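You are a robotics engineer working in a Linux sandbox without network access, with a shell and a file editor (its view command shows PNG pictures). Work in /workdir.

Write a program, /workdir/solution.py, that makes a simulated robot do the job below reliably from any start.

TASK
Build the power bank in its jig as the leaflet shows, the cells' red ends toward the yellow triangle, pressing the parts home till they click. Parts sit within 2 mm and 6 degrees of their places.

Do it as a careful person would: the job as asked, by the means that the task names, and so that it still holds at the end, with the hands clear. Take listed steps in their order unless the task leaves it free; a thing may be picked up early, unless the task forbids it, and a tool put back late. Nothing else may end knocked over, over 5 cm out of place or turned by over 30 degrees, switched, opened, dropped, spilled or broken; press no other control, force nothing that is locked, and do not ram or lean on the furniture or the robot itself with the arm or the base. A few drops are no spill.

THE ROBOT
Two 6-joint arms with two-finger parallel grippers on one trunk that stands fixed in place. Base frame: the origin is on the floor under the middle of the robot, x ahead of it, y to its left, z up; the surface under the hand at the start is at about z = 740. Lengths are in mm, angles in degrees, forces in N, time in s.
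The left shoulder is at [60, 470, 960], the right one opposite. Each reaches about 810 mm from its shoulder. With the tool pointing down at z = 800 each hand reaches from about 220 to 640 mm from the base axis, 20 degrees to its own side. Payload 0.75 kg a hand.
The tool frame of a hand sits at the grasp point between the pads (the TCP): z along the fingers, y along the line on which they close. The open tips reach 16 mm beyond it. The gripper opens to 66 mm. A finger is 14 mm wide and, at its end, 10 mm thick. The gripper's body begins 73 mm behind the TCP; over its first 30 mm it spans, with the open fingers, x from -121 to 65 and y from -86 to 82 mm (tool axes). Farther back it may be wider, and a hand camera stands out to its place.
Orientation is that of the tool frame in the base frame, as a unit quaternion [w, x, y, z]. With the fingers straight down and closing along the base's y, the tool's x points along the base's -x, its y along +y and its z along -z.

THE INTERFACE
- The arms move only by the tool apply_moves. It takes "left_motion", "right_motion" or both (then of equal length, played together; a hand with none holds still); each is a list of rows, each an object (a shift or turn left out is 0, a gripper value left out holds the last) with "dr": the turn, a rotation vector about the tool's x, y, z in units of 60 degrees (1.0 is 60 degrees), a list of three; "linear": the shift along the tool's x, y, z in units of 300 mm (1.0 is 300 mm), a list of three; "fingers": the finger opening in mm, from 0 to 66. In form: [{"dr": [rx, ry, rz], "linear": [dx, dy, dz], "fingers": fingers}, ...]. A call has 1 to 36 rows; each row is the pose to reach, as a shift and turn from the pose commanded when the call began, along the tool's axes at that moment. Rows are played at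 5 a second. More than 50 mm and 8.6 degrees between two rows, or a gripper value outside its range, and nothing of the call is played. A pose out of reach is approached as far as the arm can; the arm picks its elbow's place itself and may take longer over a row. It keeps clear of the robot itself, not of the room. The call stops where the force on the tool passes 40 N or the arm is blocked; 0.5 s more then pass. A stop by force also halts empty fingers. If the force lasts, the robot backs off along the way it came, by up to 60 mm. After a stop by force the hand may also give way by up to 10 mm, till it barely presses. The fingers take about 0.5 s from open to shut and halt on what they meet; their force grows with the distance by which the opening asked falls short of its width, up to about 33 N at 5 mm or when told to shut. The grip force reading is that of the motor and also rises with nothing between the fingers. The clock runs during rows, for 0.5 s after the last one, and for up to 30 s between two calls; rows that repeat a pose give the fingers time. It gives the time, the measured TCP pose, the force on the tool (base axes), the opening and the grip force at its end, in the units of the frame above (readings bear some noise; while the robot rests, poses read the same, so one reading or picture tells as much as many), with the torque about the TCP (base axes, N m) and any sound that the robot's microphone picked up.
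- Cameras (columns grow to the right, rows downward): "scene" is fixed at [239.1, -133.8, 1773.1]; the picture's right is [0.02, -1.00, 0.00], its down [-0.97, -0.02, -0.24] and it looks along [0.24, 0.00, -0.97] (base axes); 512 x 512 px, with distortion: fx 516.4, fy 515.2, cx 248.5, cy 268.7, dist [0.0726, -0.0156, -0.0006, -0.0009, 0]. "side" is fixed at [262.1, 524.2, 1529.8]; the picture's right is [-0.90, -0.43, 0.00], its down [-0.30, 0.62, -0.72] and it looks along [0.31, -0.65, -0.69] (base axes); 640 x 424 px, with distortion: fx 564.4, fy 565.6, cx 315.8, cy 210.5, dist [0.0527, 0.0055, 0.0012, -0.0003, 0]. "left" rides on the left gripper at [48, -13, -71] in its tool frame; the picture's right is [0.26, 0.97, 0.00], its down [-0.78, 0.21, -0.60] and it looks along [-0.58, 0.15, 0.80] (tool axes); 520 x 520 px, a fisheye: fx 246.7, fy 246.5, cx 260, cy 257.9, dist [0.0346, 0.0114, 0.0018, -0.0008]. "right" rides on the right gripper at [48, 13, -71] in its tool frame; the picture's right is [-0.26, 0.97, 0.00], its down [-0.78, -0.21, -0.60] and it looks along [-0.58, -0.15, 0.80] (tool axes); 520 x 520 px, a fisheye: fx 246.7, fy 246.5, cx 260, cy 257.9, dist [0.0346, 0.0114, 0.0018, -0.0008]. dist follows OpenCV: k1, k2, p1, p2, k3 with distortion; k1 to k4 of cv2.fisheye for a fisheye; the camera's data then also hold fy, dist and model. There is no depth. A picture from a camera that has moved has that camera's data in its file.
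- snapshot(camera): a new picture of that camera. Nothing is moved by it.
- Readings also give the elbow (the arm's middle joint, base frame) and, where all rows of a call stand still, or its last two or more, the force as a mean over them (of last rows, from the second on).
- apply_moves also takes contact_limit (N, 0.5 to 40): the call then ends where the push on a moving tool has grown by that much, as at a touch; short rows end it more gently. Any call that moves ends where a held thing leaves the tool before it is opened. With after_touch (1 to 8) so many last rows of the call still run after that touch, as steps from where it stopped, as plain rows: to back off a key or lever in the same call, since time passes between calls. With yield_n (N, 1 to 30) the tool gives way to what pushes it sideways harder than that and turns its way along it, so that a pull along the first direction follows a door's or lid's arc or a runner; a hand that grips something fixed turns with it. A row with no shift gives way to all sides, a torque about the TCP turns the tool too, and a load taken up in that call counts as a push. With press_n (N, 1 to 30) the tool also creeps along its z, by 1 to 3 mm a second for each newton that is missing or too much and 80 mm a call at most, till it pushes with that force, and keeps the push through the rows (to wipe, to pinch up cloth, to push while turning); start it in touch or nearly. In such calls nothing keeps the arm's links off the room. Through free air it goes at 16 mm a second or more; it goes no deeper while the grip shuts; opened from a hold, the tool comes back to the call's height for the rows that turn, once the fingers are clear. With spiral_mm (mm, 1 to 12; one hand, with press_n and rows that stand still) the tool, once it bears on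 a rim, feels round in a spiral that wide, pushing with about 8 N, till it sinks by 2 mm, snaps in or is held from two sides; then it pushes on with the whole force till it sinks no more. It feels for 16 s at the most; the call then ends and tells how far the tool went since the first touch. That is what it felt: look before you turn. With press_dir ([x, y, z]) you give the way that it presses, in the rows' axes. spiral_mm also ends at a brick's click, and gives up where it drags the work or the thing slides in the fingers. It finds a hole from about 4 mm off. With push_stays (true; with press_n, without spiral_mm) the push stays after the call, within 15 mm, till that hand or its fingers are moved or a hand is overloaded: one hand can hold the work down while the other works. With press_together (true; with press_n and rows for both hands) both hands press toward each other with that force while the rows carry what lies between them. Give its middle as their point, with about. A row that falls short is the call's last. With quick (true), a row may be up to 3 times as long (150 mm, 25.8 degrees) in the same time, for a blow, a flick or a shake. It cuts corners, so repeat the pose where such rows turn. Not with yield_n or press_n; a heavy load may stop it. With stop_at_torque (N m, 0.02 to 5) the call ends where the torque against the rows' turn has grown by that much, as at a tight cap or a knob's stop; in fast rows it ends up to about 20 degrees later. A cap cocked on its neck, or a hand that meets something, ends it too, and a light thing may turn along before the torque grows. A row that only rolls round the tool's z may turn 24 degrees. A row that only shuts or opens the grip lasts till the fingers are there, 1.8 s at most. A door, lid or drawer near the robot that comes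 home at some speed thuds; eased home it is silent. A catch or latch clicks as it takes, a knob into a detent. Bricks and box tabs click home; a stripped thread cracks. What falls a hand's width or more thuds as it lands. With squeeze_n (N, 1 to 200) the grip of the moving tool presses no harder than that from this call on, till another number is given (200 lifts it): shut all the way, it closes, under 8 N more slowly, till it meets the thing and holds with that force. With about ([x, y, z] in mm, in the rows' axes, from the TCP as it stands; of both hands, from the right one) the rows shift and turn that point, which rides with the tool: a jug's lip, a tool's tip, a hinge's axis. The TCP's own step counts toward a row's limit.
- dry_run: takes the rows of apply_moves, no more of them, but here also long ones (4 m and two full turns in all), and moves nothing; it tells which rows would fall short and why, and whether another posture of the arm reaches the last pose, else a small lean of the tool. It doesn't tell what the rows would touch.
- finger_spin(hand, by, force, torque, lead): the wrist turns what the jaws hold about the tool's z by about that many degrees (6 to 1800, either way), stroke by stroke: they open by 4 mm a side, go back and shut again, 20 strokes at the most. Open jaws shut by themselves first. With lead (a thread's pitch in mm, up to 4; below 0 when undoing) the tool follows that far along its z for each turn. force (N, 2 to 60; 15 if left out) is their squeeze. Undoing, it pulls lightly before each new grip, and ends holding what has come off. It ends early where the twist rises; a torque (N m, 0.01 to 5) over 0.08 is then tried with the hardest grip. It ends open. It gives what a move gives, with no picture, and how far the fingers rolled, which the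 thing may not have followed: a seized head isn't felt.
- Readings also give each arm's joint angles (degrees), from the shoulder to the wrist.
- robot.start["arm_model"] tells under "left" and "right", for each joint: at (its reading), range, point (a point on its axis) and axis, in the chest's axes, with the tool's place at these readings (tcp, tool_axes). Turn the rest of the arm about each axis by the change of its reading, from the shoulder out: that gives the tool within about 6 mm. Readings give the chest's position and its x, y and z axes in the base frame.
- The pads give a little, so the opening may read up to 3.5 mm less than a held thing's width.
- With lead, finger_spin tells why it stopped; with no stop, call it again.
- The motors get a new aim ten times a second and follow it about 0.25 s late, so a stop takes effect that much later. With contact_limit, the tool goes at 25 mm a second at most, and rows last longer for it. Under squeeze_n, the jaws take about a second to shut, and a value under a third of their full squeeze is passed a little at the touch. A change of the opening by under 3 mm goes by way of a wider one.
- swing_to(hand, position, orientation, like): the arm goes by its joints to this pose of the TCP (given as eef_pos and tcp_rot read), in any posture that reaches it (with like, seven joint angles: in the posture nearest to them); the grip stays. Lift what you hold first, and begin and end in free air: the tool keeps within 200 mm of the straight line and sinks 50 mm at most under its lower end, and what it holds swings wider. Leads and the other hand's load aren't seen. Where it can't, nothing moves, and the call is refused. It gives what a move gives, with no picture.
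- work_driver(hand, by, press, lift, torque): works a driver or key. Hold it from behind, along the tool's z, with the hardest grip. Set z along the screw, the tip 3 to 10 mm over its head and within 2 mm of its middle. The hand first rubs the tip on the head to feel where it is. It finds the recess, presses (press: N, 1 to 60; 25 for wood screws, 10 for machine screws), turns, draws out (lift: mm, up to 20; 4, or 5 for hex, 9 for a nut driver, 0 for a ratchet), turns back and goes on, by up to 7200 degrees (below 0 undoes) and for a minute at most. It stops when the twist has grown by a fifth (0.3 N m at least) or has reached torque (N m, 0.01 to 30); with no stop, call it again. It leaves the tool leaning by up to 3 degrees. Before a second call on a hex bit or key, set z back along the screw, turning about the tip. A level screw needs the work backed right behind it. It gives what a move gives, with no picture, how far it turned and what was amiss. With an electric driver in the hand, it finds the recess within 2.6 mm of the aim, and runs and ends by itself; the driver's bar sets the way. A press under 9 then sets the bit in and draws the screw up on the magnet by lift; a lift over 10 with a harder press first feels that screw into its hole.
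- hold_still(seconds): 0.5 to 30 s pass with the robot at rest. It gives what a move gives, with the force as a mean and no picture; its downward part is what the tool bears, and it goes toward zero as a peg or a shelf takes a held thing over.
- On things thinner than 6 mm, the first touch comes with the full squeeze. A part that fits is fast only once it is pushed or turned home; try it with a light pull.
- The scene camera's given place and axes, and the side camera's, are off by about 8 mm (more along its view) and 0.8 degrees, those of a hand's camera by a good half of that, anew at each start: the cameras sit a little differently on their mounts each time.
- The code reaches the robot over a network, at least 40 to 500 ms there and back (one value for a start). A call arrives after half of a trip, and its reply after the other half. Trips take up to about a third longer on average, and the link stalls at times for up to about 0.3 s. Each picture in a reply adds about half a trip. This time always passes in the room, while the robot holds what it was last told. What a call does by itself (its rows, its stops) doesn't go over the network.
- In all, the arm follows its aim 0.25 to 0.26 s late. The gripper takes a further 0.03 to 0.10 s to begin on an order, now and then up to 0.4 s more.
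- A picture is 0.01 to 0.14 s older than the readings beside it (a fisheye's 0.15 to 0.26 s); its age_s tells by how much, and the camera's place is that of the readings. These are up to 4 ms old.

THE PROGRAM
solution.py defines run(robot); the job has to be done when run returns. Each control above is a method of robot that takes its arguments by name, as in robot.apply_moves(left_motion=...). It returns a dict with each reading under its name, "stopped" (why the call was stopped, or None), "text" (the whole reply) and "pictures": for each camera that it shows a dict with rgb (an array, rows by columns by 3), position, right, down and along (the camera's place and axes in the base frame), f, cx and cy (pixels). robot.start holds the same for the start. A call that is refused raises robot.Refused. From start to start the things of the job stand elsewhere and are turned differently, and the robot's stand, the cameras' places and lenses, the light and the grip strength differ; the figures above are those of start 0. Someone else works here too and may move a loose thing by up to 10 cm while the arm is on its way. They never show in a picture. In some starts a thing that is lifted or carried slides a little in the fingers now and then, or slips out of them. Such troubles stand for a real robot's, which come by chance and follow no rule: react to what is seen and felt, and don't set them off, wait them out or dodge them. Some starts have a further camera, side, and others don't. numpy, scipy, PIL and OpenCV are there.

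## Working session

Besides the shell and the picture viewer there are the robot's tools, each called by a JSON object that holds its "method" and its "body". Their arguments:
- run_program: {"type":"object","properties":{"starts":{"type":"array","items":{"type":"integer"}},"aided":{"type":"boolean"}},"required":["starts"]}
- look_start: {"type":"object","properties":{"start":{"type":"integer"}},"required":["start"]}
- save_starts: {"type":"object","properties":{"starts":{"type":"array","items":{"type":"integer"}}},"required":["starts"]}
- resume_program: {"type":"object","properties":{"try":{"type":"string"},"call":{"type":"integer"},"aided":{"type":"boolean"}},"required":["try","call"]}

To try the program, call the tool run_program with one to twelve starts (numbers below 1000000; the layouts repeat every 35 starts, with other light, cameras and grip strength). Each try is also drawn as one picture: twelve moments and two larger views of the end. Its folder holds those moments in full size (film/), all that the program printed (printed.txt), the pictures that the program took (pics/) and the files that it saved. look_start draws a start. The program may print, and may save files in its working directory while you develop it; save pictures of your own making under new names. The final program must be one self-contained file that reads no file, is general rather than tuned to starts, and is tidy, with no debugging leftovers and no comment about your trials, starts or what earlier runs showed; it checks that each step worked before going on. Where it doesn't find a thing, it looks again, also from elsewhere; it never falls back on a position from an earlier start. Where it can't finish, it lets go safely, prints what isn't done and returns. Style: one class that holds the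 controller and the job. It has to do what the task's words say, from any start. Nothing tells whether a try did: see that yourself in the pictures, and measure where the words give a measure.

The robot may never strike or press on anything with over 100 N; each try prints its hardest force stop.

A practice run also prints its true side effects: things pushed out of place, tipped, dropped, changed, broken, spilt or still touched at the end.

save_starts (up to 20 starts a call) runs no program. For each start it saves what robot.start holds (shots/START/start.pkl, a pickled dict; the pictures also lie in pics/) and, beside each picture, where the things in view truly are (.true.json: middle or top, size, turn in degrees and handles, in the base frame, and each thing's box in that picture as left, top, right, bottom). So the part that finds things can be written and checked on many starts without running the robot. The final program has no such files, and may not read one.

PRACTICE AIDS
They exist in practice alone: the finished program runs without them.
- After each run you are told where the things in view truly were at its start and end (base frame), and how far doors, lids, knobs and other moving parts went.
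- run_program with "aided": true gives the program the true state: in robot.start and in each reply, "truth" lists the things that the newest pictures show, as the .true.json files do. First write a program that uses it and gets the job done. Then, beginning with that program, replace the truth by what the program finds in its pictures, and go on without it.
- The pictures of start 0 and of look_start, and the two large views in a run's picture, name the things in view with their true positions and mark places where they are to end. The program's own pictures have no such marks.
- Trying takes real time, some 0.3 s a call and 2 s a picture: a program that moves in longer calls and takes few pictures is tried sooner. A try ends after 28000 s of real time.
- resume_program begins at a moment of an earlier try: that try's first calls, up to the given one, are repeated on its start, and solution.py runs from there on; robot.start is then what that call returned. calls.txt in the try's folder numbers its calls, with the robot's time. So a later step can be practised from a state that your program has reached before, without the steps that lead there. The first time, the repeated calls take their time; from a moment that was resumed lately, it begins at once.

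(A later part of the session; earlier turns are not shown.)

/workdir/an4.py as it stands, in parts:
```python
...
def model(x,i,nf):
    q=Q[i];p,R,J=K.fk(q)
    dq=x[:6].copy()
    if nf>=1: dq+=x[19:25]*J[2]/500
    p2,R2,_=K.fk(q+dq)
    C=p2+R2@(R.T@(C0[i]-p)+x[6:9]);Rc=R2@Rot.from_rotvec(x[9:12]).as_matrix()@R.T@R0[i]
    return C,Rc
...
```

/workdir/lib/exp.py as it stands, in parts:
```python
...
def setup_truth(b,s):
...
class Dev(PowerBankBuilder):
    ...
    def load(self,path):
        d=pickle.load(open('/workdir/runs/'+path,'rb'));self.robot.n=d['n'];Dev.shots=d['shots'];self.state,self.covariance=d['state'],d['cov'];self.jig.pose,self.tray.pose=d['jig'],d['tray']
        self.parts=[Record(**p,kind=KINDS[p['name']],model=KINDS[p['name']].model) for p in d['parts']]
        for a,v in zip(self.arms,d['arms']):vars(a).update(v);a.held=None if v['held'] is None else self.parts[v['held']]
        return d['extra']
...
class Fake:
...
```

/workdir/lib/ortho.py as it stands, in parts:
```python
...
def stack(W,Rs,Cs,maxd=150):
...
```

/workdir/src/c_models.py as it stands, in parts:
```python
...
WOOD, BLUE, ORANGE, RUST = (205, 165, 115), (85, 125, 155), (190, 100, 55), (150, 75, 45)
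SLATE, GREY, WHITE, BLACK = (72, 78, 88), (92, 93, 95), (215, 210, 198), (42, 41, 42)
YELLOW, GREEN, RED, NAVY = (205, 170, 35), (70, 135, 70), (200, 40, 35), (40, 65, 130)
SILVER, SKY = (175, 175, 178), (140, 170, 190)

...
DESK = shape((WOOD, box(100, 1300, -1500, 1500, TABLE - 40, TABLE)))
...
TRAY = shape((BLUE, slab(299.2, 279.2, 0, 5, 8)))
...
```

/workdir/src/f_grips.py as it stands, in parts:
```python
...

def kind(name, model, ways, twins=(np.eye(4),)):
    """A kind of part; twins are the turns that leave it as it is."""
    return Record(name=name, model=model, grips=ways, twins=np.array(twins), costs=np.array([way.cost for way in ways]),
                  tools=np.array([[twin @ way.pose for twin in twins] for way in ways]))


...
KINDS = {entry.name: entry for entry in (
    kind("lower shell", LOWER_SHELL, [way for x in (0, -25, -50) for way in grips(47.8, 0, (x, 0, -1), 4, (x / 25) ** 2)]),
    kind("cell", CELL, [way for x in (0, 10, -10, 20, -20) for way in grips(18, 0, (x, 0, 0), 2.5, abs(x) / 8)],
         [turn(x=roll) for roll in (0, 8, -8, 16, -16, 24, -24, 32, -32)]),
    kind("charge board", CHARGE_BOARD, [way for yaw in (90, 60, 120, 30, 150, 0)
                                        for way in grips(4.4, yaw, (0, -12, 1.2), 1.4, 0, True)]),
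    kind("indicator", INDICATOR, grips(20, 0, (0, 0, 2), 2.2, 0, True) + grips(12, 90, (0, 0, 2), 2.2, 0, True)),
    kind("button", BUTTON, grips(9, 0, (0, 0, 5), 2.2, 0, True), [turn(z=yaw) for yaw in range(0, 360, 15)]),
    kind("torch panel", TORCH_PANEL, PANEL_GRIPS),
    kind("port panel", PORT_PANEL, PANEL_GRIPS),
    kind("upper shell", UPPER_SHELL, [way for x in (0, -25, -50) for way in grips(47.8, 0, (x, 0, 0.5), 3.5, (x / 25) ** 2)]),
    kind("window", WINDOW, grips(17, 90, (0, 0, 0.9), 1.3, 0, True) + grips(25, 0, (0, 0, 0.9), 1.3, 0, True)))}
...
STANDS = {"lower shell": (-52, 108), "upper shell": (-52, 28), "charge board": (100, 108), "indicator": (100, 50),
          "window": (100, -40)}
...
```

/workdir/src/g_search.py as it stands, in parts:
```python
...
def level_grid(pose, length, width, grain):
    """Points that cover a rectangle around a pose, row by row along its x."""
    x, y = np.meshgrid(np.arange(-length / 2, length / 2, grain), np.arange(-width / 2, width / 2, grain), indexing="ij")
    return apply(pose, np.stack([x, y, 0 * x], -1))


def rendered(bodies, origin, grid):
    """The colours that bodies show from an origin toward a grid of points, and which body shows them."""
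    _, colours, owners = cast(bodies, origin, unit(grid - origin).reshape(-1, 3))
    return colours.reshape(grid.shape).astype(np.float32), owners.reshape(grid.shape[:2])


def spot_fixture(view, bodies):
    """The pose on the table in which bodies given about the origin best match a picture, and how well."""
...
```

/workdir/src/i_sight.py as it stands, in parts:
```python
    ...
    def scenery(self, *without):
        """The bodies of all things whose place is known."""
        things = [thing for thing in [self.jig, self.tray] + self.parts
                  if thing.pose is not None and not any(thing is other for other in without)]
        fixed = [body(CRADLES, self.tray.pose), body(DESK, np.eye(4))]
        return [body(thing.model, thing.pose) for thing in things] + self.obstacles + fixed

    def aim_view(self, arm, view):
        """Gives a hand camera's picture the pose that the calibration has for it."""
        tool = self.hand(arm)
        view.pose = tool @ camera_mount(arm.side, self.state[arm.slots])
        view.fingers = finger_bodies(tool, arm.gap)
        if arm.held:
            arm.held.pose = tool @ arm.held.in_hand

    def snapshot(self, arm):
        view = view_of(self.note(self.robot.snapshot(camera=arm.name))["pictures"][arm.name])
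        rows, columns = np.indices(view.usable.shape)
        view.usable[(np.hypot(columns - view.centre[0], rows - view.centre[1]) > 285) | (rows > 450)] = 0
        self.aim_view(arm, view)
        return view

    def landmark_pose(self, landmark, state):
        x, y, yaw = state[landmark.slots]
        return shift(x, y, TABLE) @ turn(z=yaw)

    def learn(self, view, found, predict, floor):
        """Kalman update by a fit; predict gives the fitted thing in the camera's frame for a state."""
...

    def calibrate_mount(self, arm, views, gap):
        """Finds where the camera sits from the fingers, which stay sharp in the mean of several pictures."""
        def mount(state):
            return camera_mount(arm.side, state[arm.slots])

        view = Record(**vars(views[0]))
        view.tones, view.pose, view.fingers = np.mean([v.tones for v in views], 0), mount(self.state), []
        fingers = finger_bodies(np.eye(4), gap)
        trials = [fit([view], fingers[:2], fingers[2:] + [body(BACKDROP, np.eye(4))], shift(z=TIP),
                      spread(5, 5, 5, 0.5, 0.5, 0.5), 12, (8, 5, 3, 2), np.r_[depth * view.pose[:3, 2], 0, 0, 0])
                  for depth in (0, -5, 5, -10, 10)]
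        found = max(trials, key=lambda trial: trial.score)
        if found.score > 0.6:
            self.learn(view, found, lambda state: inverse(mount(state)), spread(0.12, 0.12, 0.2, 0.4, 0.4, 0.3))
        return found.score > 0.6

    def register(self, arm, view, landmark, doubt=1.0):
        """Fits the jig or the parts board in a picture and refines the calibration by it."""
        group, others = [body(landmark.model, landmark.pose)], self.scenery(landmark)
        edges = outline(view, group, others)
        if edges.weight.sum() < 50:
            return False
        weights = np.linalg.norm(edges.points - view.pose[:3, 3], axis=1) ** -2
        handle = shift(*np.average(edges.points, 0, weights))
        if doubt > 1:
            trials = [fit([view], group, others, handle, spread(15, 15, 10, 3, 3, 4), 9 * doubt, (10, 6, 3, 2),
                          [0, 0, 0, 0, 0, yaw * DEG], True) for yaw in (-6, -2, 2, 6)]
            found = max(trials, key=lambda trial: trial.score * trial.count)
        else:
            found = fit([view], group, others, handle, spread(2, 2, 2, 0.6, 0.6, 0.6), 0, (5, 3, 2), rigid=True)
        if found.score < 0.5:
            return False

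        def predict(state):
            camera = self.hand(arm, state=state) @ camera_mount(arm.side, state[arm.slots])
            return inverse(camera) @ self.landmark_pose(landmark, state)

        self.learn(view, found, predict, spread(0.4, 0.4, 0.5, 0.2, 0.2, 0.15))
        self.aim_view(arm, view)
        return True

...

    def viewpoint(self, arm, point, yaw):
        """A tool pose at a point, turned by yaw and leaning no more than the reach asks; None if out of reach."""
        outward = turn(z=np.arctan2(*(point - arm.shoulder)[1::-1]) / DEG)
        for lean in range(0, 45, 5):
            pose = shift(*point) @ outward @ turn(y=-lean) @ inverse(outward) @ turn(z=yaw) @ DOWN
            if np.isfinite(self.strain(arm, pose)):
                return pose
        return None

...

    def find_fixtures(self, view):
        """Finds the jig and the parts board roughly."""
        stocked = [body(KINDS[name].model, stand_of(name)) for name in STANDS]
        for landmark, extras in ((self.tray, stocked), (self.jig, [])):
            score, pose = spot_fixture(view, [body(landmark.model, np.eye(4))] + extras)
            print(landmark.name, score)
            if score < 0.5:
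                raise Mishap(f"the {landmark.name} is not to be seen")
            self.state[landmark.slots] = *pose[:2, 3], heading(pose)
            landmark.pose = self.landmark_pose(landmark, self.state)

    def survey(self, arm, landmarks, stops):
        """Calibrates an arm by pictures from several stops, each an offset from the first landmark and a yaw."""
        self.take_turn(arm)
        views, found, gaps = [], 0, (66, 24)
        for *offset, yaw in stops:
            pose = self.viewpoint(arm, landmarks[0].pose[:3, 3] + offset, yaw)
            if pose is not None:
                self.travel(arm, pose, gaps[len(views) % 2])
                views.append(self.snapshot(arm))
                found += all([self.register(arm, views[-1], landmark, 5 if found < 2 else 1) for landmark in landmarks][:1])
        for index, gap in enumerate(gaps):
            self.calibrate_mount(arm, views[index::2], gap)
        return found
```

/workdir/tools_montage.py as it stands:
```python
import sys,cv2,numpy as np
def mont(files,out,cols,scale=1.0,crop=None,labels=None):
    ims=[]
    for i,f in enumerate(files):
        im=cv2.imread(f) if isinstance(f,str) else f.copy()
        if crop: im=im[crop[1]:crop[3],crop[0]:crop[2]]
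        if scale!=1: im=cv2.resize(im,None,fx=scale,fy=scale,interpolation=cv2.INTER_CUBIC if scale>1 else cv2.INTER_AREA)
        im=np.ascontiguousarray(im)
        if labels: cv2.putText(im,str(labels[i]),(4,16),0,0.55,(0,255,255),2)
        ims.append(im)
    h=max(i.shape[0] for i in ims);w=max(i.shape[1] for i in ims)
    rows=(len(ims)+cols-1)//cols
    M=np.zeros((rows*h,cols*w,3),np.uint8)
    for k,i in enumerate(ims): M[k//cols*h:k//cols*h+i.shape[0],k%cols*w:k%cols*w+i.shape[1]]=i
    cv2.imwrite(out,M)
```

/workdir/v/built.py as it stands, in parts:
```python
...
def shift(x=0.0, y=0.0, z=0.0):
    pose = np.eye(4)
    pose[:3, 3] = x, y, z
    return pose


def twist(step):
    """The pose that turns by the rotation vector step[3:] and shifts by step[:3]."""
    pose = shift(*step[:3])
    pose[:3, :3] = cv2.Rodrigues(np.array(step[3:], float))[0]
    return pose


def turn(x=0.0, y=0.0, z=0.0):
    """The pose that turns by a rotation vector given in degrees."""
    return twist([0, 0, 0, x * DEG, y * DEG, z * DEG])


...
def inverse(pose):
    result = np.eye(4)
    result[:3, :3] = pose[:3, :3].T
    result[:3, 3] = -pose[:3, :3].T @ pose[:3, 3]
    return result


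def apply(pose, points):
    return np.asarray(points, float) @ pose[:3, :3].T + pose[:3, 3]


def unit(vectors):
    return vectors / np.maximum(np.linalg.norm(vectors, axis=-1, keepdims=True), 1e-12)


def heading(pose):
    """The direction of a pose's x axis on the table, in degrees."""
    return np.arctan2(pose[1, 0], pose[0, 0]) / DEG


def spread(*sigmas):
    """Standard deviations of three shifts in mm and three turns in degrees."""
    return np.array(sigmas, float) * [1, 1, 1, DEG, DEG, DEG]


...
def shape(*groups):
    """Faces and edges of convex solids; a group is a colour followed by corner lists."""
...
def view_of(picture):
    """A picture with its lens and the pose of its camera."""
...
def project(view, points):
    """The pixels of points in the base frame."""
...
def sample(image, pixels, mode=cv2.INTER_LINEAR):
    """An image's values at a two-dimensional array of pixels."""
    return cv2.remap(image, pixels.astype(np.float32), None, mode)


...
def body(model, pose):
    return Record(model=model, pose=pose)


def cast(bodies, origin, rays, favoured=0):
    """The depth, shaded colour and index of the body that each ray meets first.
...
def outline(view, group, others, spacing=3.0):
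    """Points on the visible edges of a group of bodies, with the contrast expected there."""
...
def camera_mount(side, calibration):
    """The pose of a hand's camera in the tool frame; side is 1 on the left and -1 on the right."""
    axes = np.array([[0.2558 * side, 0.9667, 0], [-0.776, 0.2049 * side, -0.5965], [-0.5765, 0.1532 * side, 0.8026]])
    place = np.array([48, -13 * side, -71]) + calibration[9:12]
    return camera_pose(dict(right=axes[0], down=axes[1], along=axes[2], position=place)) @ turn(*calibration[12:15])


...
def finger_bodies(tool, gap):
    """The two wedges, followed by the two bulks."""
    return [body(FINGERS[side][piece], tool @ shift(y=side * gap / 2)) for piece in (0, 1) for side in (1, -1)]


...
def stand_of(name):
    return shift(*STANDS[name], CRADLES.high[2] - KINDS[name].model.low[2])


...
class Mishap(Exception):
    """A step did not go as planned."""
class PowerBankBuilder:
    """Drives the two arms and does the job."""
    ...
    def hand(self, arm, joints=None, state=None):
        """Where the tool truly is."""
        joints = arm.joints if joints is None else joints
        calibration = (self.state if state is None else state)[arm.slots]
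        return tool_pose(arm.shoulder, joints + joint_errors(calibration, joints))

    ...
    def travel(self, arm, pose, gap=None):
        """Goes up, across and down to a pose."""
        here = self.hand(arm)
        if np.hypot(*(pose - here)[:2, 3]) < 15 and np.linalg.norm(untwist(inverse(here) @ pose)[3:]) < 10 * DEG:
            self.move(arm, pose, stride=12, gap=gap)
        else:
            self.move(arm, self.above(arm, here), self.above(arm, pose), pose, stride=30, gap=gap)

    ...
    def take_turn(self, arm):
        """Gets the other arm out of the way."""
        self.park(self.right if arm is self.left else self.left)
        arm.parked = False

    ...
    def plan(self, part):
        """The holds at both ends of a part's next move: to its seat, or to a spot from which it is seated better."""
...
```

View /workdir/v/a.png

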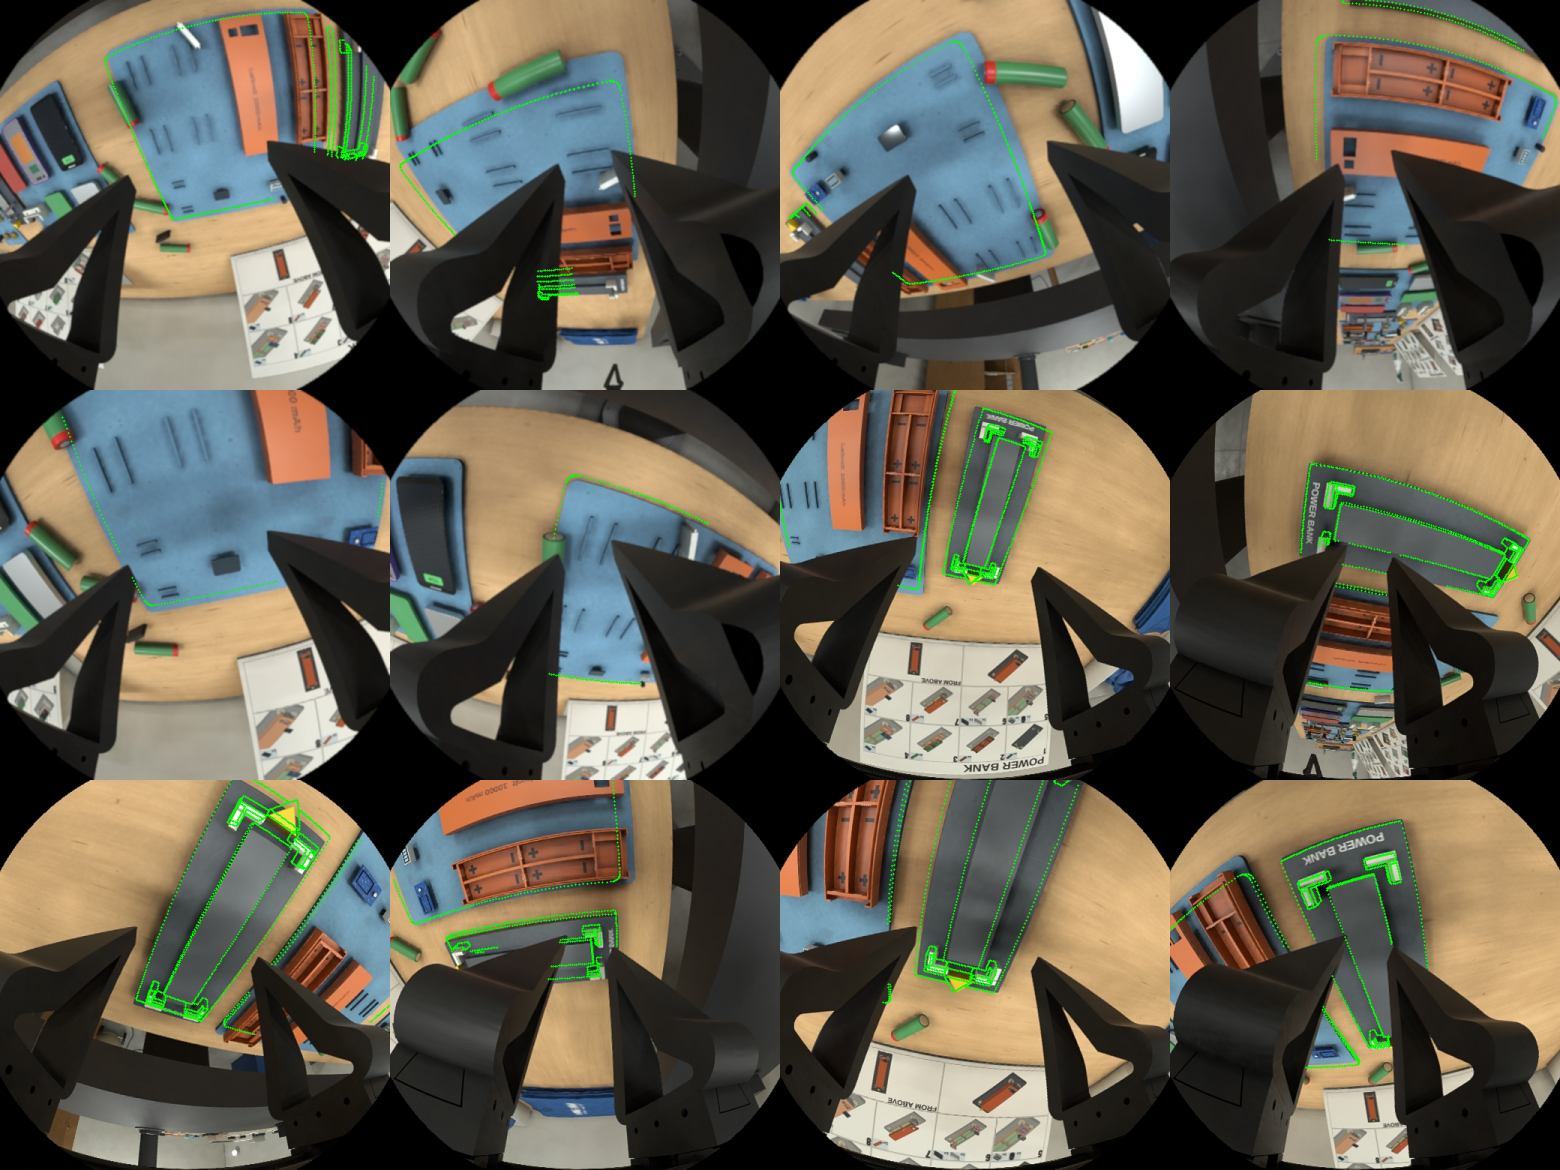

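```bash
cd /workdir; python3 - <<'E'
p='/workdir/src/g_search.py';s=open(p).read()
s+='''def unhidden(view):
    """The mask of a picture's pixels that are not taken up by the fingers."""
    mask = view.usable.copy()
    for finger in view.fingers:
        for corners in finger.model.solids:
            between = (corners[:, None] + corners).reshape(-1, 3) / 2
            cv2.fillConvexPoly(mask, cv2.convexHull(project(view, apply(finger.pose, between)).astype(np.int32)), 0)
    return cv2.erode(mask, np.ones((9, 9), np.uint8))


def rough_fit(view, bodies):
    """The motion that lays the colours of bodies, and of the table around them, on a picture."""
    origin, mask = view.pose[:3, 3], unhidden(view).astype(np.float32)
    grid = np.vstack([level_grid(thing.pose, *(2 * thing.model.high[:2] + 50), 6).reshape(-1, 3) for thing in bodies[:2]])
    rays = unit(grid - origin)
    depth, colours, _ = cast(bodies, origin, rays)
    points, expected = origin + depth[:, None] * rays, colours @ OPPONENT.T
    weights = (100 / depth) ** 2
    handle = shift(*np.average(points, 0, weights))
    tones = cv2.GaussianBlur(view.tones, None, 1.5)

    def likeness(step):
        pixels = project(view, apply(handle @ twist(step) @ inverse(handle), points))[None]
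        share = weights * sample(mask, pixels)[0] + 1e-9
        first, second = (values - np.average(values, 0, share) for values in (sample(tones, pixels)[0], expected))
        return share @ (first * second).sum(1) / np.sqrt(share @ (first ** 2).sum(1) * (share @ (second ** 2).sum(1)) + 1e-9)

    step = max((np.array([x, y, 0, 0, 0, 0.0]) for x, y in product(range(-36, 37, 12), repeat=2)), key=likeness)
    best = likeness(step)
    for size in (6, 6, 6, 3, 3, 3, 3, 1.5, 1.5, 1.5, 1.5, 0.7, 0.7, 0.7):
        for change in np.vstack([np.eye(6), -np.eye(6)]) * size * spread(1, 1, 1, 0.4, 0.4, 0.4):
            score = likeness(step + change)
            if score > best:
                step, best = step + change, score
    return handle @ twist(step) @ inverse(handle)


'''
open(p,'w').write(s)

p='/workdir/src/i_sight.py';s=open(p).read()
a=s.index("    def register(");e=s.index("    def viewpoint(")
s=s[:a]+'''    def register(self, arm, view, landmark, guess=np.eye(4)):
        """Fits the jig or the parts board in a picture and refines the calibration by it."""
        group = [body(landmark.model, guess @ landmark.pose)]
        others = [body(thing.model, guess @ thing.pose) for thing in self.scenery(landmark)]
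        edges = outline(view, group, others)
        if edges.weight.sum() < 50:
            return False
        handle = shift(*np.average(edges.points, 0, np.linalg.norm(edges.points - view.pose[:3, 3], axis=1) ** -2))
        found = fit([view], group, others, handle, spread(3, 3, 3, 1, 1, 1), 0, (6, 4, 3, 2), rigid=True)
        if found.score < 0.6:
            return False

        def predict(state):
            camera = self.hand(arm, view.joints, state) @ camera_mount(arm.side, state[arm.slots])
            return inverse(camera) @ self.landmark_pose(landmark, state)

        found.motion = found.motion @ guess
        self.learn(view, found, predict, spread(0.4, 0.4, 0.5, 0.2, 0.2, 0.15))
        self.aim_view(arm, view)
        return True

    def look(self, arm):
        """A picture of a hand's camera, calibrated by the jig and the parts board in it."""
        view = self.snapshot(arm)
        for landmark in (self.jig, self.tray):
            self.register(arm, view, landmark)
        return view

'''+s[e:]
s=s.replace('''        tool = self.hand(arm)
        view.pose = tool @ camera_mount(arm.side, self.state[arm.slots])
        view.fingers = finger_bodies(tool, arm.gap)
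''','''        tool = self.hand(arm, view.joints)
        view.pose = tool @ camera_mount(arm.side, self.state[arm.slots])
        view.fingers = finger_bodies(tool, view.gap)
''')
s=s.replace('''(rows > 450)] = 0
''','''(rows > 450)] = 0
        view.joints, view.gap = arm.joints, arm.gap
''')
s=s.replace("def calibrate_mount(self, arm, views, gap):","def calibrate_mount(self, arm, views):").replace("finger_bodies(np.eye(4), gap)","finger_bodies(np.eye(4), np.mean([v.gap for v in views]))")
s=s.replace("        if found.score > 0.6:\n            self.learn(view, found, lambda","        if found.score > 0.8:\n            self.learn(view, found, lambda").replace("        return found.score > 0.6\n","        return found.score > 0.8\n")
a=s.index("    def find_fixtures(")
s=s[:a]+'''    def find_fixtures(self, view):
        """Finds the jig and the parts board, up to the error in the camera's place, which both share."""
        stocked = [body(KINDS[name].model, stand_of(name)) for name in STANDS]
        for landmark, extras in ((self.tray, stocked), (self.jig, [])):
            score, pose = spot_fixture(view, [body(landmark.model, np.eye(4))] + extras)
            if score < 0.55:
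                raise Mishap(f"the {landmark.name} is not to be seen")
            others = [body(thing.model, pose @ thing.pose) for thing in extras] + [body(DESK, np.eye(4))]
            pose = fit([view], [body(landmark.model, pose)], others, pose, spread(5, 5, 0.1, 0.1, 0.1, 3), 0,
                       (4, 3, 2), rigid=True).motion @ pose
            self.state[landmark.slots] = *pose[:2, 3], heading(pose)
            landmark.pose = self.landmark_pose(landmark, self.state)
        x, y = (self.jig.pose - self.tray.pose)[:2, 3] * DEG
        shared = np.array([[1, 0, -y], [0, 1, x], [0, 0, 1], [1, 0, 0], [0, 1, 0], [0, 0, 1]]) * (15, 15, 1.5)
        self.covariance[30:, 30:] = shared @ shared.T + np.diag([2, 2, 0.7] * 2) ** 2
        for part in self.parts:
            if part.name in STANDS:
                part.pose = self.tray.pose @ stand_of(part.name)

    def calibrate(self, arm, views, landmarks):
        """Calibrates an arm by its pictures; tells in how many of them the first landmark was found."""
        for first in (1, 0):
            self.calibrate_mount(arm, views[first::2])
        found = 0
        for view in views:
            for landmark in landmarks:
                self.aim_view(arm, view)
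                guess = rough_fit(view, self.scenery()) if found < 4 else np.eye(4)
                found += self.register(arm, view, landmark, guess) and landmark is landmarks[0]
                for part in self.parts:
                    if part.name in STANDS:
                        part.pose = self.tray.pose @ stand_of(part.name)
        return found

    def survey(self, arm, landmarks, stops):
        """Takes pictures from several stops, each an offset from the first landmark and a yaw."""
        self.take_turn(arm)
        views = []
        for *offset, yaw in stops:
            pose = self.viewpoint(arm, landmarks[0].pose[:3, 3] + offset, yaw)
            if pose is not None:
                self.travel(arm, pose, (66, 24)[len(views) % 2])
                views.append(self.snapshot(arm))
        return self.calibrate(arm, views, landmarks), views
'''
open(p,'w').write(s)
E
cat >> lib/exp.py <<'E'

def load_survey(run,s,cls=None):
    """fresh builder, scene view, {arm: views} of a survey run"""
    d='/workdir/runs/%s_start%d/'%(run,s);r=Fake(s);b=(cls or Dev)(r);V={'left':[],'right':[]}
    for f in sorted(glob.glob(d+'ck_snap*'))[:12]:
        c=pickle.load(open(f,'rb'));e=c['extra'];arm=b.left if e['arm']=='left' else b.right;a=c['arms'][arm is b.right]
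        arm.joints,arm.gap=a['joints'],a['gap'];r.pic=dict(e['pic'],rgb=cv2.imdecode(e['pic']['rgb'],1));V[arm.name].append(PowerBankBuilder.snapshot(b,arm))
    return b,view_of(pickle.load(open(d+'scene.pkl','rb'))),V
E
cat > t1.py <<'E'
from lib.exp import *
class C(Dev):
    log=''
    def register(s,arm,v,l,*a):
        D.LAST=None;r=super().register(arm,v,l,*a);s.log+=' %s%s'%(l.name[0],'--' if D.LAST is None else '%02d'%min(99,100*D.LAST.score));return r
    def calibrate_mount(s,*a):
        r=super().calibrate_mount(*a);s.log+=' M%d'%r;return r
for s in map(int,sys.argv[2:]):
    b,sv,V=load_survey(sys.argv[1],s,C);t=Dev(b.robot);setup_truth(t,s);t0=time.time()
    b.find_fixtures(sv);e0=six(inverse(inverse(t.tray.pose)@t.jig.pose)@inverse(b.tray.pose)@b.jig.pose)[[0,1,5]]
    n=b.calibrate(b.left,V['left'],(b.jig,b.tray));b.log+=' |';m=b.calibrate(b.right,V['right'],(b.tray,b.jig))
    e1=six(inverse(inverse(t.tray.pose)@t.jig.pose)@inverse(b.tray.pose)@b.jig.pose)[[0,1,5]]
    print(s,n,m,b.log,e0,e1,(b.state[33:]-t.state[33:]),'%.0fs'%(time.time()-t0),flush=True)
    pickle.dump((b.state,b.covariance),open('/workdir/runs/%s_start%d/cal2.pkl'%(sys.argv[1],s),'wb'))
E
(timeout 550 ./py t1.py 022 0 1 2 3 4 5 > v/o1 2>&1 & timeout 550 ./py t1.py 022 8 10 6 7 9 11 > v/o2 2>&1; wait); cat v/o1 v/o2
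```

```text
0 6 6  M1 M1 j90 p89 j84 p93 j79 p91 j89 p99 j89 p99 j85 p95 | M1 M1 p99 j76 p97 j74 p97 j78 p99 j54 p97 j-- p97 j71 [ 1.7   1.07 -0.  ] [ 0.12 -0.51  0.05] [-3.65 -7.41 -1.24] 19s
1 6 6  M1 M1 j87 p96 j79 p93 j76 p95 j84 p99 j87 p97 j86 p94 | M1 M1 p98 j79 p99 j82 p96 j80 p99 j58 p94 j-- p97 j-- [5.18 0.68 0.09] [5.35 1.93 0.36] [6.11 3.93 0.33] 19s
2 6 6  M1 M1 j88 p84 j85 p80 j80 p99 j90 p99 j89 p98 j87 p98 | M1 M1 p90 j82 p87 j84 p87 j83 p98 j63 p91 j-- p97 j76 [0.54 0.69 0.03] [ 0.11 -0.38  0.01] [ 0.07 -3.98 -0.66] 18s
3 6 6  M1 M1 j89 p95 j86 p94 j82 p99 j91 p96 j90 p99 j87 p97 | M1 M1 p99 j80 p99 j85 p95 j83 p97 j63 p99 j-- p99 j-- [ 0.36 -0.21  0.07] [ 0.08 -0.53  0.02] [ 2.71 -1.55  0.04] 18s
4 6 6  M1 M1 j89 p91 j85 p93 j79 p98 j89 p99 j87 p97 j87 p98 | M1 M1 p91 j79 p77 j81 p86 j77 p96 j65 p85 j-- p99 j-- [ 0.67 -0.36  0.09] [-0.02 -0.57  0.11] [ 2.41 -5.15 -0.6 ] 17s
5 6 6  M1 M1 j85 p87 j77 p78 j78 p98 j77 p88 j86 p90 j84 p86 | M1 M1 p98 j80 p83 j83 p87 j81 p88 j72 p92 j-- p98 j-- [0.89 1.66 0.03] [ 0.55 -0.74 -0.05] [4.91 0.85 0.24] 16s
8 6 6  M1 M1 j90 p92 j85 p84 j81 p99 j89 p99 j90 p98 j84 p97 | M1 M1 p88 j79 p81 j79 p83 j78 p91 j59 p92 j-- p95 j-- [-1.14  0.63  0.15] [ 0.4 -0.5  0. ] [-2.88 -1.09 -0.23] 19s
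10 6 6  M1 M1 j89 p89 j84 p92 j81 p99 j92 p99 j90 p99 j89 p98 | M1 M1 p93 j83 p97 j84 p90 j81 p99 j63 p90 j-- p94 j-- [ 0.58 -0.29 -0.05] [ 0.1  -0.41  0.04] [-4.96  1.16  0.16] 19s
6 6 6  M1 M1 j88 p97 j86 p92 j81 p99 j91 p99 j90 p99 j89 p98 | M1 M1 p97 j83 p93 j83 p90 j82 p96 j71 p94 j-- p99 j80 [-0.17 -0.25  0.03] [ 0.14 -0.48  0.03] [-0.68  4.78  0.86] 18s
7 6 6  M1 M1 j91 p90 j85 p96 j82 p98 j93 p90 j91 p99 j87 p93 | M1 M1 p94 j79 p96 j82 p84 j71 p91 j63 p96 j-- p92 j-- [ 1.3   0.76 -0.03] [-0.19 -0.88  0.1 ] [-3.29  0.01  0.11] 19s
9 6 6  M1 M1 j88 p97 j82 p97 j78 p99 j89 p99 j89 p98 j85 p97 | M1 M1 p99 j78 p99 j79 p97 j77 p99 j61 p99 j-- p96 j69 [-0.28 -0.56 -0.08] [ 0.03 -0.44  0.04] [ 1.13 -3.66 -0.35] 18s
11 6 6  M1 M1 j88 p60 j83 p65 j79 p41 j90 p65 j89 p21 j84 p72 | M1 M1 p99 j81 p99 j87 p97 j83 p73 j71 p97 j-- p98 j-- [-2.9   0.46 -0.05] [-0.42 -0.89  0.26] [2.34 1.16 0.11] 16s
```

```bash
cd /workdir; cat >> src/g_search.py <<'E'
def plan_view(view, scenery, grid):
    """A picture laid on a level grid, in the models' light, beside what the known things would show there."""
    expected, owners = rendered(scenery, view.pose[:3, 3], grid)
    pixels = project(view, grid)
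    seen, visible = sample(view.rgb, pixels).astype(np.float32), sample(unhidden(view), pixels, cv2.INTER_NEAREST) > 0
    ground = [visible & np.isin(owners, [i for i, thing in enumerate(scenery) if thing.model is model])
              for model in (DESK, TRAY)]
    ratio = seen / np.maximum(expected, 1)
    wood = ground[0] & (seen[..., 0] > 1.2 * seen[..., 2]) & (seen[..., 0] > seen[..., 1])
    gain = np.median(ratio[wood if wood.sum() > 500 else visible], 0)
    if ground[1].sum() > 500:
        expected[ground[1]] *= np.median(ratio[ground[1]], 0) / gain
    return Record(seen=seen / gain, expected=expected, visible=visible, ground=ground[0] | ground[1], grid=grid)


def evidence(plan, colour):
    """How far each point of a plan view has changed toward a colour, from 0 to 1."""
    change, toward = (plan.seen - plan.expected) @ OPPONENT.T, (np.float32(colour) - plan.expected) @ OPPONENT.T
    size = np.maximum(np.linalg.norm(toward, axis=-1), 30)
    share = (change * toward).sum(-1) / size ** 2
    aside = np.linalg.norm(change - share[..., None] * toward, axis=-1) / size
    return np.clip(np.minimum(share, 1.1) - 0.8 * aside, 0, 1) * plan.visible


def regions(plan, mask, closing, area):
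    """The outlines, in the base frame, of the large convex regions of a mask."""
    mask = cv2.morphologyEx(mask.astype(np.uint8), cv2.MORPH_OPEN, np.ones((3, 3), np.uint8))
    mask = cv2.morphologyEx(mask, cv2.MORPH_CLOSE, np.ones((closing, closing), np.uint8))
    contours = [c for c in cv2.findContours(mask, cv2.RETR_EXTERNAL, cv2.CHAIN_APPROX_SIMPLE)[0] if cv2.contourArea(c) > area]
    return [plan.grid[tuple(cv2.approxPolyDP(cv2.convexHull(c), 2, True)[:, 0, ::-1].T)][:, :2] for c in contours]


def prism(corners, bottom, top):
    return np.array([(x, y, z) for x, y in corners for z in (bottom, top)])


def obstacles_in(plan):
    """The leaflets, which lean back from their front edges, and other boards with things on them."""
    found = []
    for corners in regions(plan, evidence(plan, PAPER) > 0.4, 5, 2500):
        sides = np.roll(corners, -1, 0) - corners
        backs = unit(np.stack([-sides[:, 1], sides[:, 0]], 1))
        backs *= np.sign(((corners.mean(0) - corners) * backs).sum(1))[:, None]
        front = (np.linalg.norm(sides, axis=1) * backs[:, 0] ** 3).argmax()
        edge = np.array([corners[front], corners[front] + sides[front]])
        solid = np.vstack([prism(edge, TABLE, TABLE + 2), prism(edge + 175 * backs[front], TABLE, TABLE + 245)])
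        found.append(body(shape((PAPER, solid)), np.eye(4)))
    for corners in regions(plan, evidence(plan, BLUE) > 0.6, 9, 3000):
        middle, size, angle = cv2.minAreaRect(corners.astype(np.float32))
        load = cv2.boxPoints((middle, np.maximum(np.subtract(size, 46), 10), angle))
        rim = cv2.boxPoints((middle, size, angle))
        found.append(body(shape((BLUE, prism(rim, TABLE, TABLE + 5)), (GREY, prism(load, TABLE, TABLE + 25))), np.eye(4)))
    return found


def candidates(plan, sort, count):
    """The likeliest places of a kind of part in a plan view, each with the direction of its longest side."""
    grain = np.linalg.norm(plan.grid[1, 0] - plan.grid[0, 0])
    signs = evidence(plan, sort.colour)
    length, width = np.sort(sort.model.high[:2] - sort.model.low[:2])[::-1] / grain
    reach = int(length / 2 + 9 / grain)
    x, y = np.indices((2 * reach + 1,) * 2) - reach
    scores = []
    for yaw in np.arange(0, 180, 10) * DEG:
        along, across = np.abs(x * np.cos(yaw) + y * np.sin(yaw)), np.abs(y * np.cos(yaw) - x * np.sin(yaw))
        beyond = np.maximum(along - length / 2, across - width / 2) * grain
        inside, around = beyond < 0, (beyond > 2) & (beyond < 8)
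        scores.append(cv2.filter2D(signs, -1, inside / inside.sum() - 0.6 * around / around.sum()))
    yaws, scores, found = 10 * np.argmax(scores, 0), np.max(scores, 0), []
    for _ in range(count):
        cell = np.unravel_index(scores.argmax(), scores.shape)
        if scores[cell] > 0.12:
            found.append(Record(pose=shift(*plan.grid[cell]) @ turn(z=yaws[cell]), score=scores[cell]))
        scores[np.linalg.norm(plan.grid - plan.grid[cell], axis=-1) < max(length * grain * 0.6, 14)] = 0
    return found


E
python3 - <<'E'
p='/workdir/src/c_models.py';s=open(p).read()
s=s.replace("SILVER, SKY = (175, 175, 178), (140, 170, 190)","SILVER, SKY, PAPER = (175, 175, 178), (140, 170, 190), (195, 190, 178)")
open(p,'w').write(s)
p='/workdir/src/f_grips.py';s=open(p).read()
s=s.replace("def kind(name, model, ways, twins=(np.eye(4),)):","def kind(name, model, colour, ways, twins=(np.eye(4),)):").replace("Record(name=name, model=model, grips=ways,","Record(name=name, model=model, colour=colour, grips=ways,")
for m,c in (("LOWER_SHELL","RUST"),("CELL","GREEN"),("CHARGE_BOARD","NAVY"),("INDICATOR","WHITE"),("BUTTON","BLACK"),("TORCH_PANEL","WHITE"),("PORT_PANEL","BLACK"),("UPPER_SHELL","ORANGE"),("WINDOW","BLACK")):
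    s=s.replace('", %s, '%m,'", %s, %s, '%(m,c))
open(p,'w').write(s)
p='/workdir/src/i_sight.py';s=open(p).read()
s+='''
    def align(self, view):
        """Corrects the pose of a fixed camera by the jig and the parts board."""
        group = [body(landmark.model, landmark.pose) for landmark in (self.jig, self.tray)]
        found = fit([view], group, self.scenery(self.jig, self.tray), view.pose, spread(8, 8, 12, 1, 1, 1.5), 40,
                    (4, 3, 2), rigid=True)
        view.pose = inverse(found.motion) @ view.pose
        return found.score
'''
open(p,'w').write(s)
E
cat > t2.py <<'E'
from lib.exp import *
ims=[]
for s in map(int,sys.argv[2:]):
    b,sv,V=load_survey(sys.argv[1],s);t=Dev(b.robot);setup_truth(t,s);t0=time.time()
    b.state,b.covariance=pickle.load(open('/workdir/runs/%s_start%d/cal2.pkl'%(sys.argv[1],s),'rb'))
    for l in(b.jig,b.tray):l.pose=b.landmark_pose(l,b.state)
    for p in b.parts:
        if p.name in STANDS:p.pose=b.tray.pose@stand_of(p.name)
    W=b.tray.pose@inverse(t.tray.pose)
    sc=b.align(sv);c=b.tray.pose[:3,3]
    wide=plan_view(sv,b.scenery(),level_grid(shift(c[0]+130,c[1],TABLE+2),580,1100,2));b.obstacles=obstacles_in(wide)
    im=np.ascontiguousarray(np.clip(wide.seen,0,255).astype(np.uint8)[...,::-1]);g0=wide.grid[0,0]
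    px=lambda p:tuple(int(x) for x in ((np.array(p[:2])-g0[:2])/2)[::-1])
    for o in b.obstacles:
        for so in o.model.solids:cv2.polylines(im,[cv2.convexHull(np.array([px(p) for p in so]))],True,(0,0,255))
    out=[]
    for name in('cell','torch panel','port panel','button'):
        pl=plan_view(sv,b.scenery(),level_grid(shift(c[0]+100,c[1]+20,TABLE+11),540,620,1.5))
        C=candidates(pl,KINDS[name],7 if name=='cell' else 4);T=[W@p.pose for p in t.parts if p.name==name and p.pose is not None]
        out.append(name[:4]+' '+' '.join('%.2f%s'%(k.score,'*%d'%min(np.hypot(*(k.pose-u)[:2,3]) for u in T) if any(np.hypot(*(k.pose-u)[:2,3])<15 for u in T) else '') for k in C))
        for k in C:cv2.circle(im,px(k.pose[:3,3]),8,{'c':(0,255,0),'t':(255,255,255),'p':(255,0,255),'b':(0,255,255)}[name[0]])
        for p,q in zip(b.parts,t.parts):
            if p.name==name and q.pose is not None:p.pose=W@q.pose
    print(s,'%.2f'%sc,' | '.join(out),'%.0fs'%(time.time()-t0),flush=True);ims.append(im[::-1,::-1])
mont(ims,'/workdir/v/a.png',3,labels=sys.argv[2:])
E
timeout 550 ./py t2.py 022 0 1 2 3 4 5 6 7 8 9 10 11
```

```text
0 0.92 cell 0.60*7 0.56*7 0.53*3 0.52*6 0.22 0.20 0.19 | torc 0.67*5 0.63 0.61 0.60 | port 0.68 0.64 0.61 0.55*1 | butt 0.72 0.64 0.62 0.60 4s
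1 0.91 cell 0.61*5 0.56*5 0.50*9 0.49*4 0.23 0.22 0.19 | torc 0.73*5 0.68 0.63 0.61 | port 0.77 0.69 0.63 0.62 | butt 0.74 0.74 0.62 0.62 4s
2 0.90 cell 0.60*8 0.51*3 0.36*4 0.34*5 0.24 0.20 0.19 | torc 0.68 0.66 0.64 0.63*6 | port 0.71 0.70 0.66 0.63 | butt 0.74 0.74 0.66 0.66 4s
3 0.95 cell 0.63*6 0.53*12 0.52*6 0.45*2 0.35 0.32 0.31 | torc 0.78 0.73 0.73 0.72 | port 0.71*1 0.64 0.61 0.55 | butt 0.73 0.70 0.59 0.59 4s
4 0.91 cell 0.59*7 0.56*6 0.55*6 0.54*6 0.22 0.20 0.19 | torc 0.71*7 0.69 0.64 0.63 | port 0.72 0.72 0.70 0.66 | butt 0.79 0.75 0.70 0.65 4s
5 0.88 cell 0.61*6 0.60*3 0.58*6 0.39*2 0.32 0.30 0.27 | torc 0.71*1 0.69 0.66 0.66 | port 0.65 0.63 0.63 0.61*1 | butt 0.60*1 0.59 0.59 0.58 4s
6 0.91 cell 0.66*5 0.58*7 0.57*2 0.48*5 0.22 0.20 0.19 | torc 0.73*3 0.69 0.68 0.65 | port 0.66*0 0.64 0.63 0.62 | butt 0.74 0.73 0.66*0 0.66 4s
7 0.89 cell 0.64*5 0.61*5 0.55*5 0.50*7 0.22 0.21 0.20 | torc 0.70 0.66*2 0.64 0.64 | port 0.68 0.67 0.66 0.63 | butt 0.76 0.66 0.65 0.63*1 4s
8 0.91 cell 0.59*6 0.56*6 0.55*4 0.47*8 0.22 0.20 0.20 | torc 0.79 0.79 0.73*0 0.72 | port 0.66*1 0.62 0.61 0.60 | butt 0.56 0.56 0.56 0.55 4s
9 0.89 cell 0.64*5 0.58*8 0.54*8 0.53*7 0.27 0.27 0.22 | torc 0.69 0.68 0.67 0.66 | port 0.70 0.63 0.63 0.60 | butt 0.74 0.73 0.66 0.60 5s
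10 0.93 cell 0.63*3 0.59*10 0.59*6 0.42*1 0.36 0.27 0.27 | torc 0.81*4 0.70 0.63 0.59 | port 0.72*1 0.68 0.68 0.64 | butt 0.72 0.71 0.71 0.66 5s
11 0.84 cell 0.55*5 0.55*11 0.52*6 0.45*10 0.39 0.35 0.34 | torc 0.74*4 0.69 0.68 0.68 | port 0.71 0.71 0.65 0.65 | butt 0.80 0.72 0.72 0.64 4s
```

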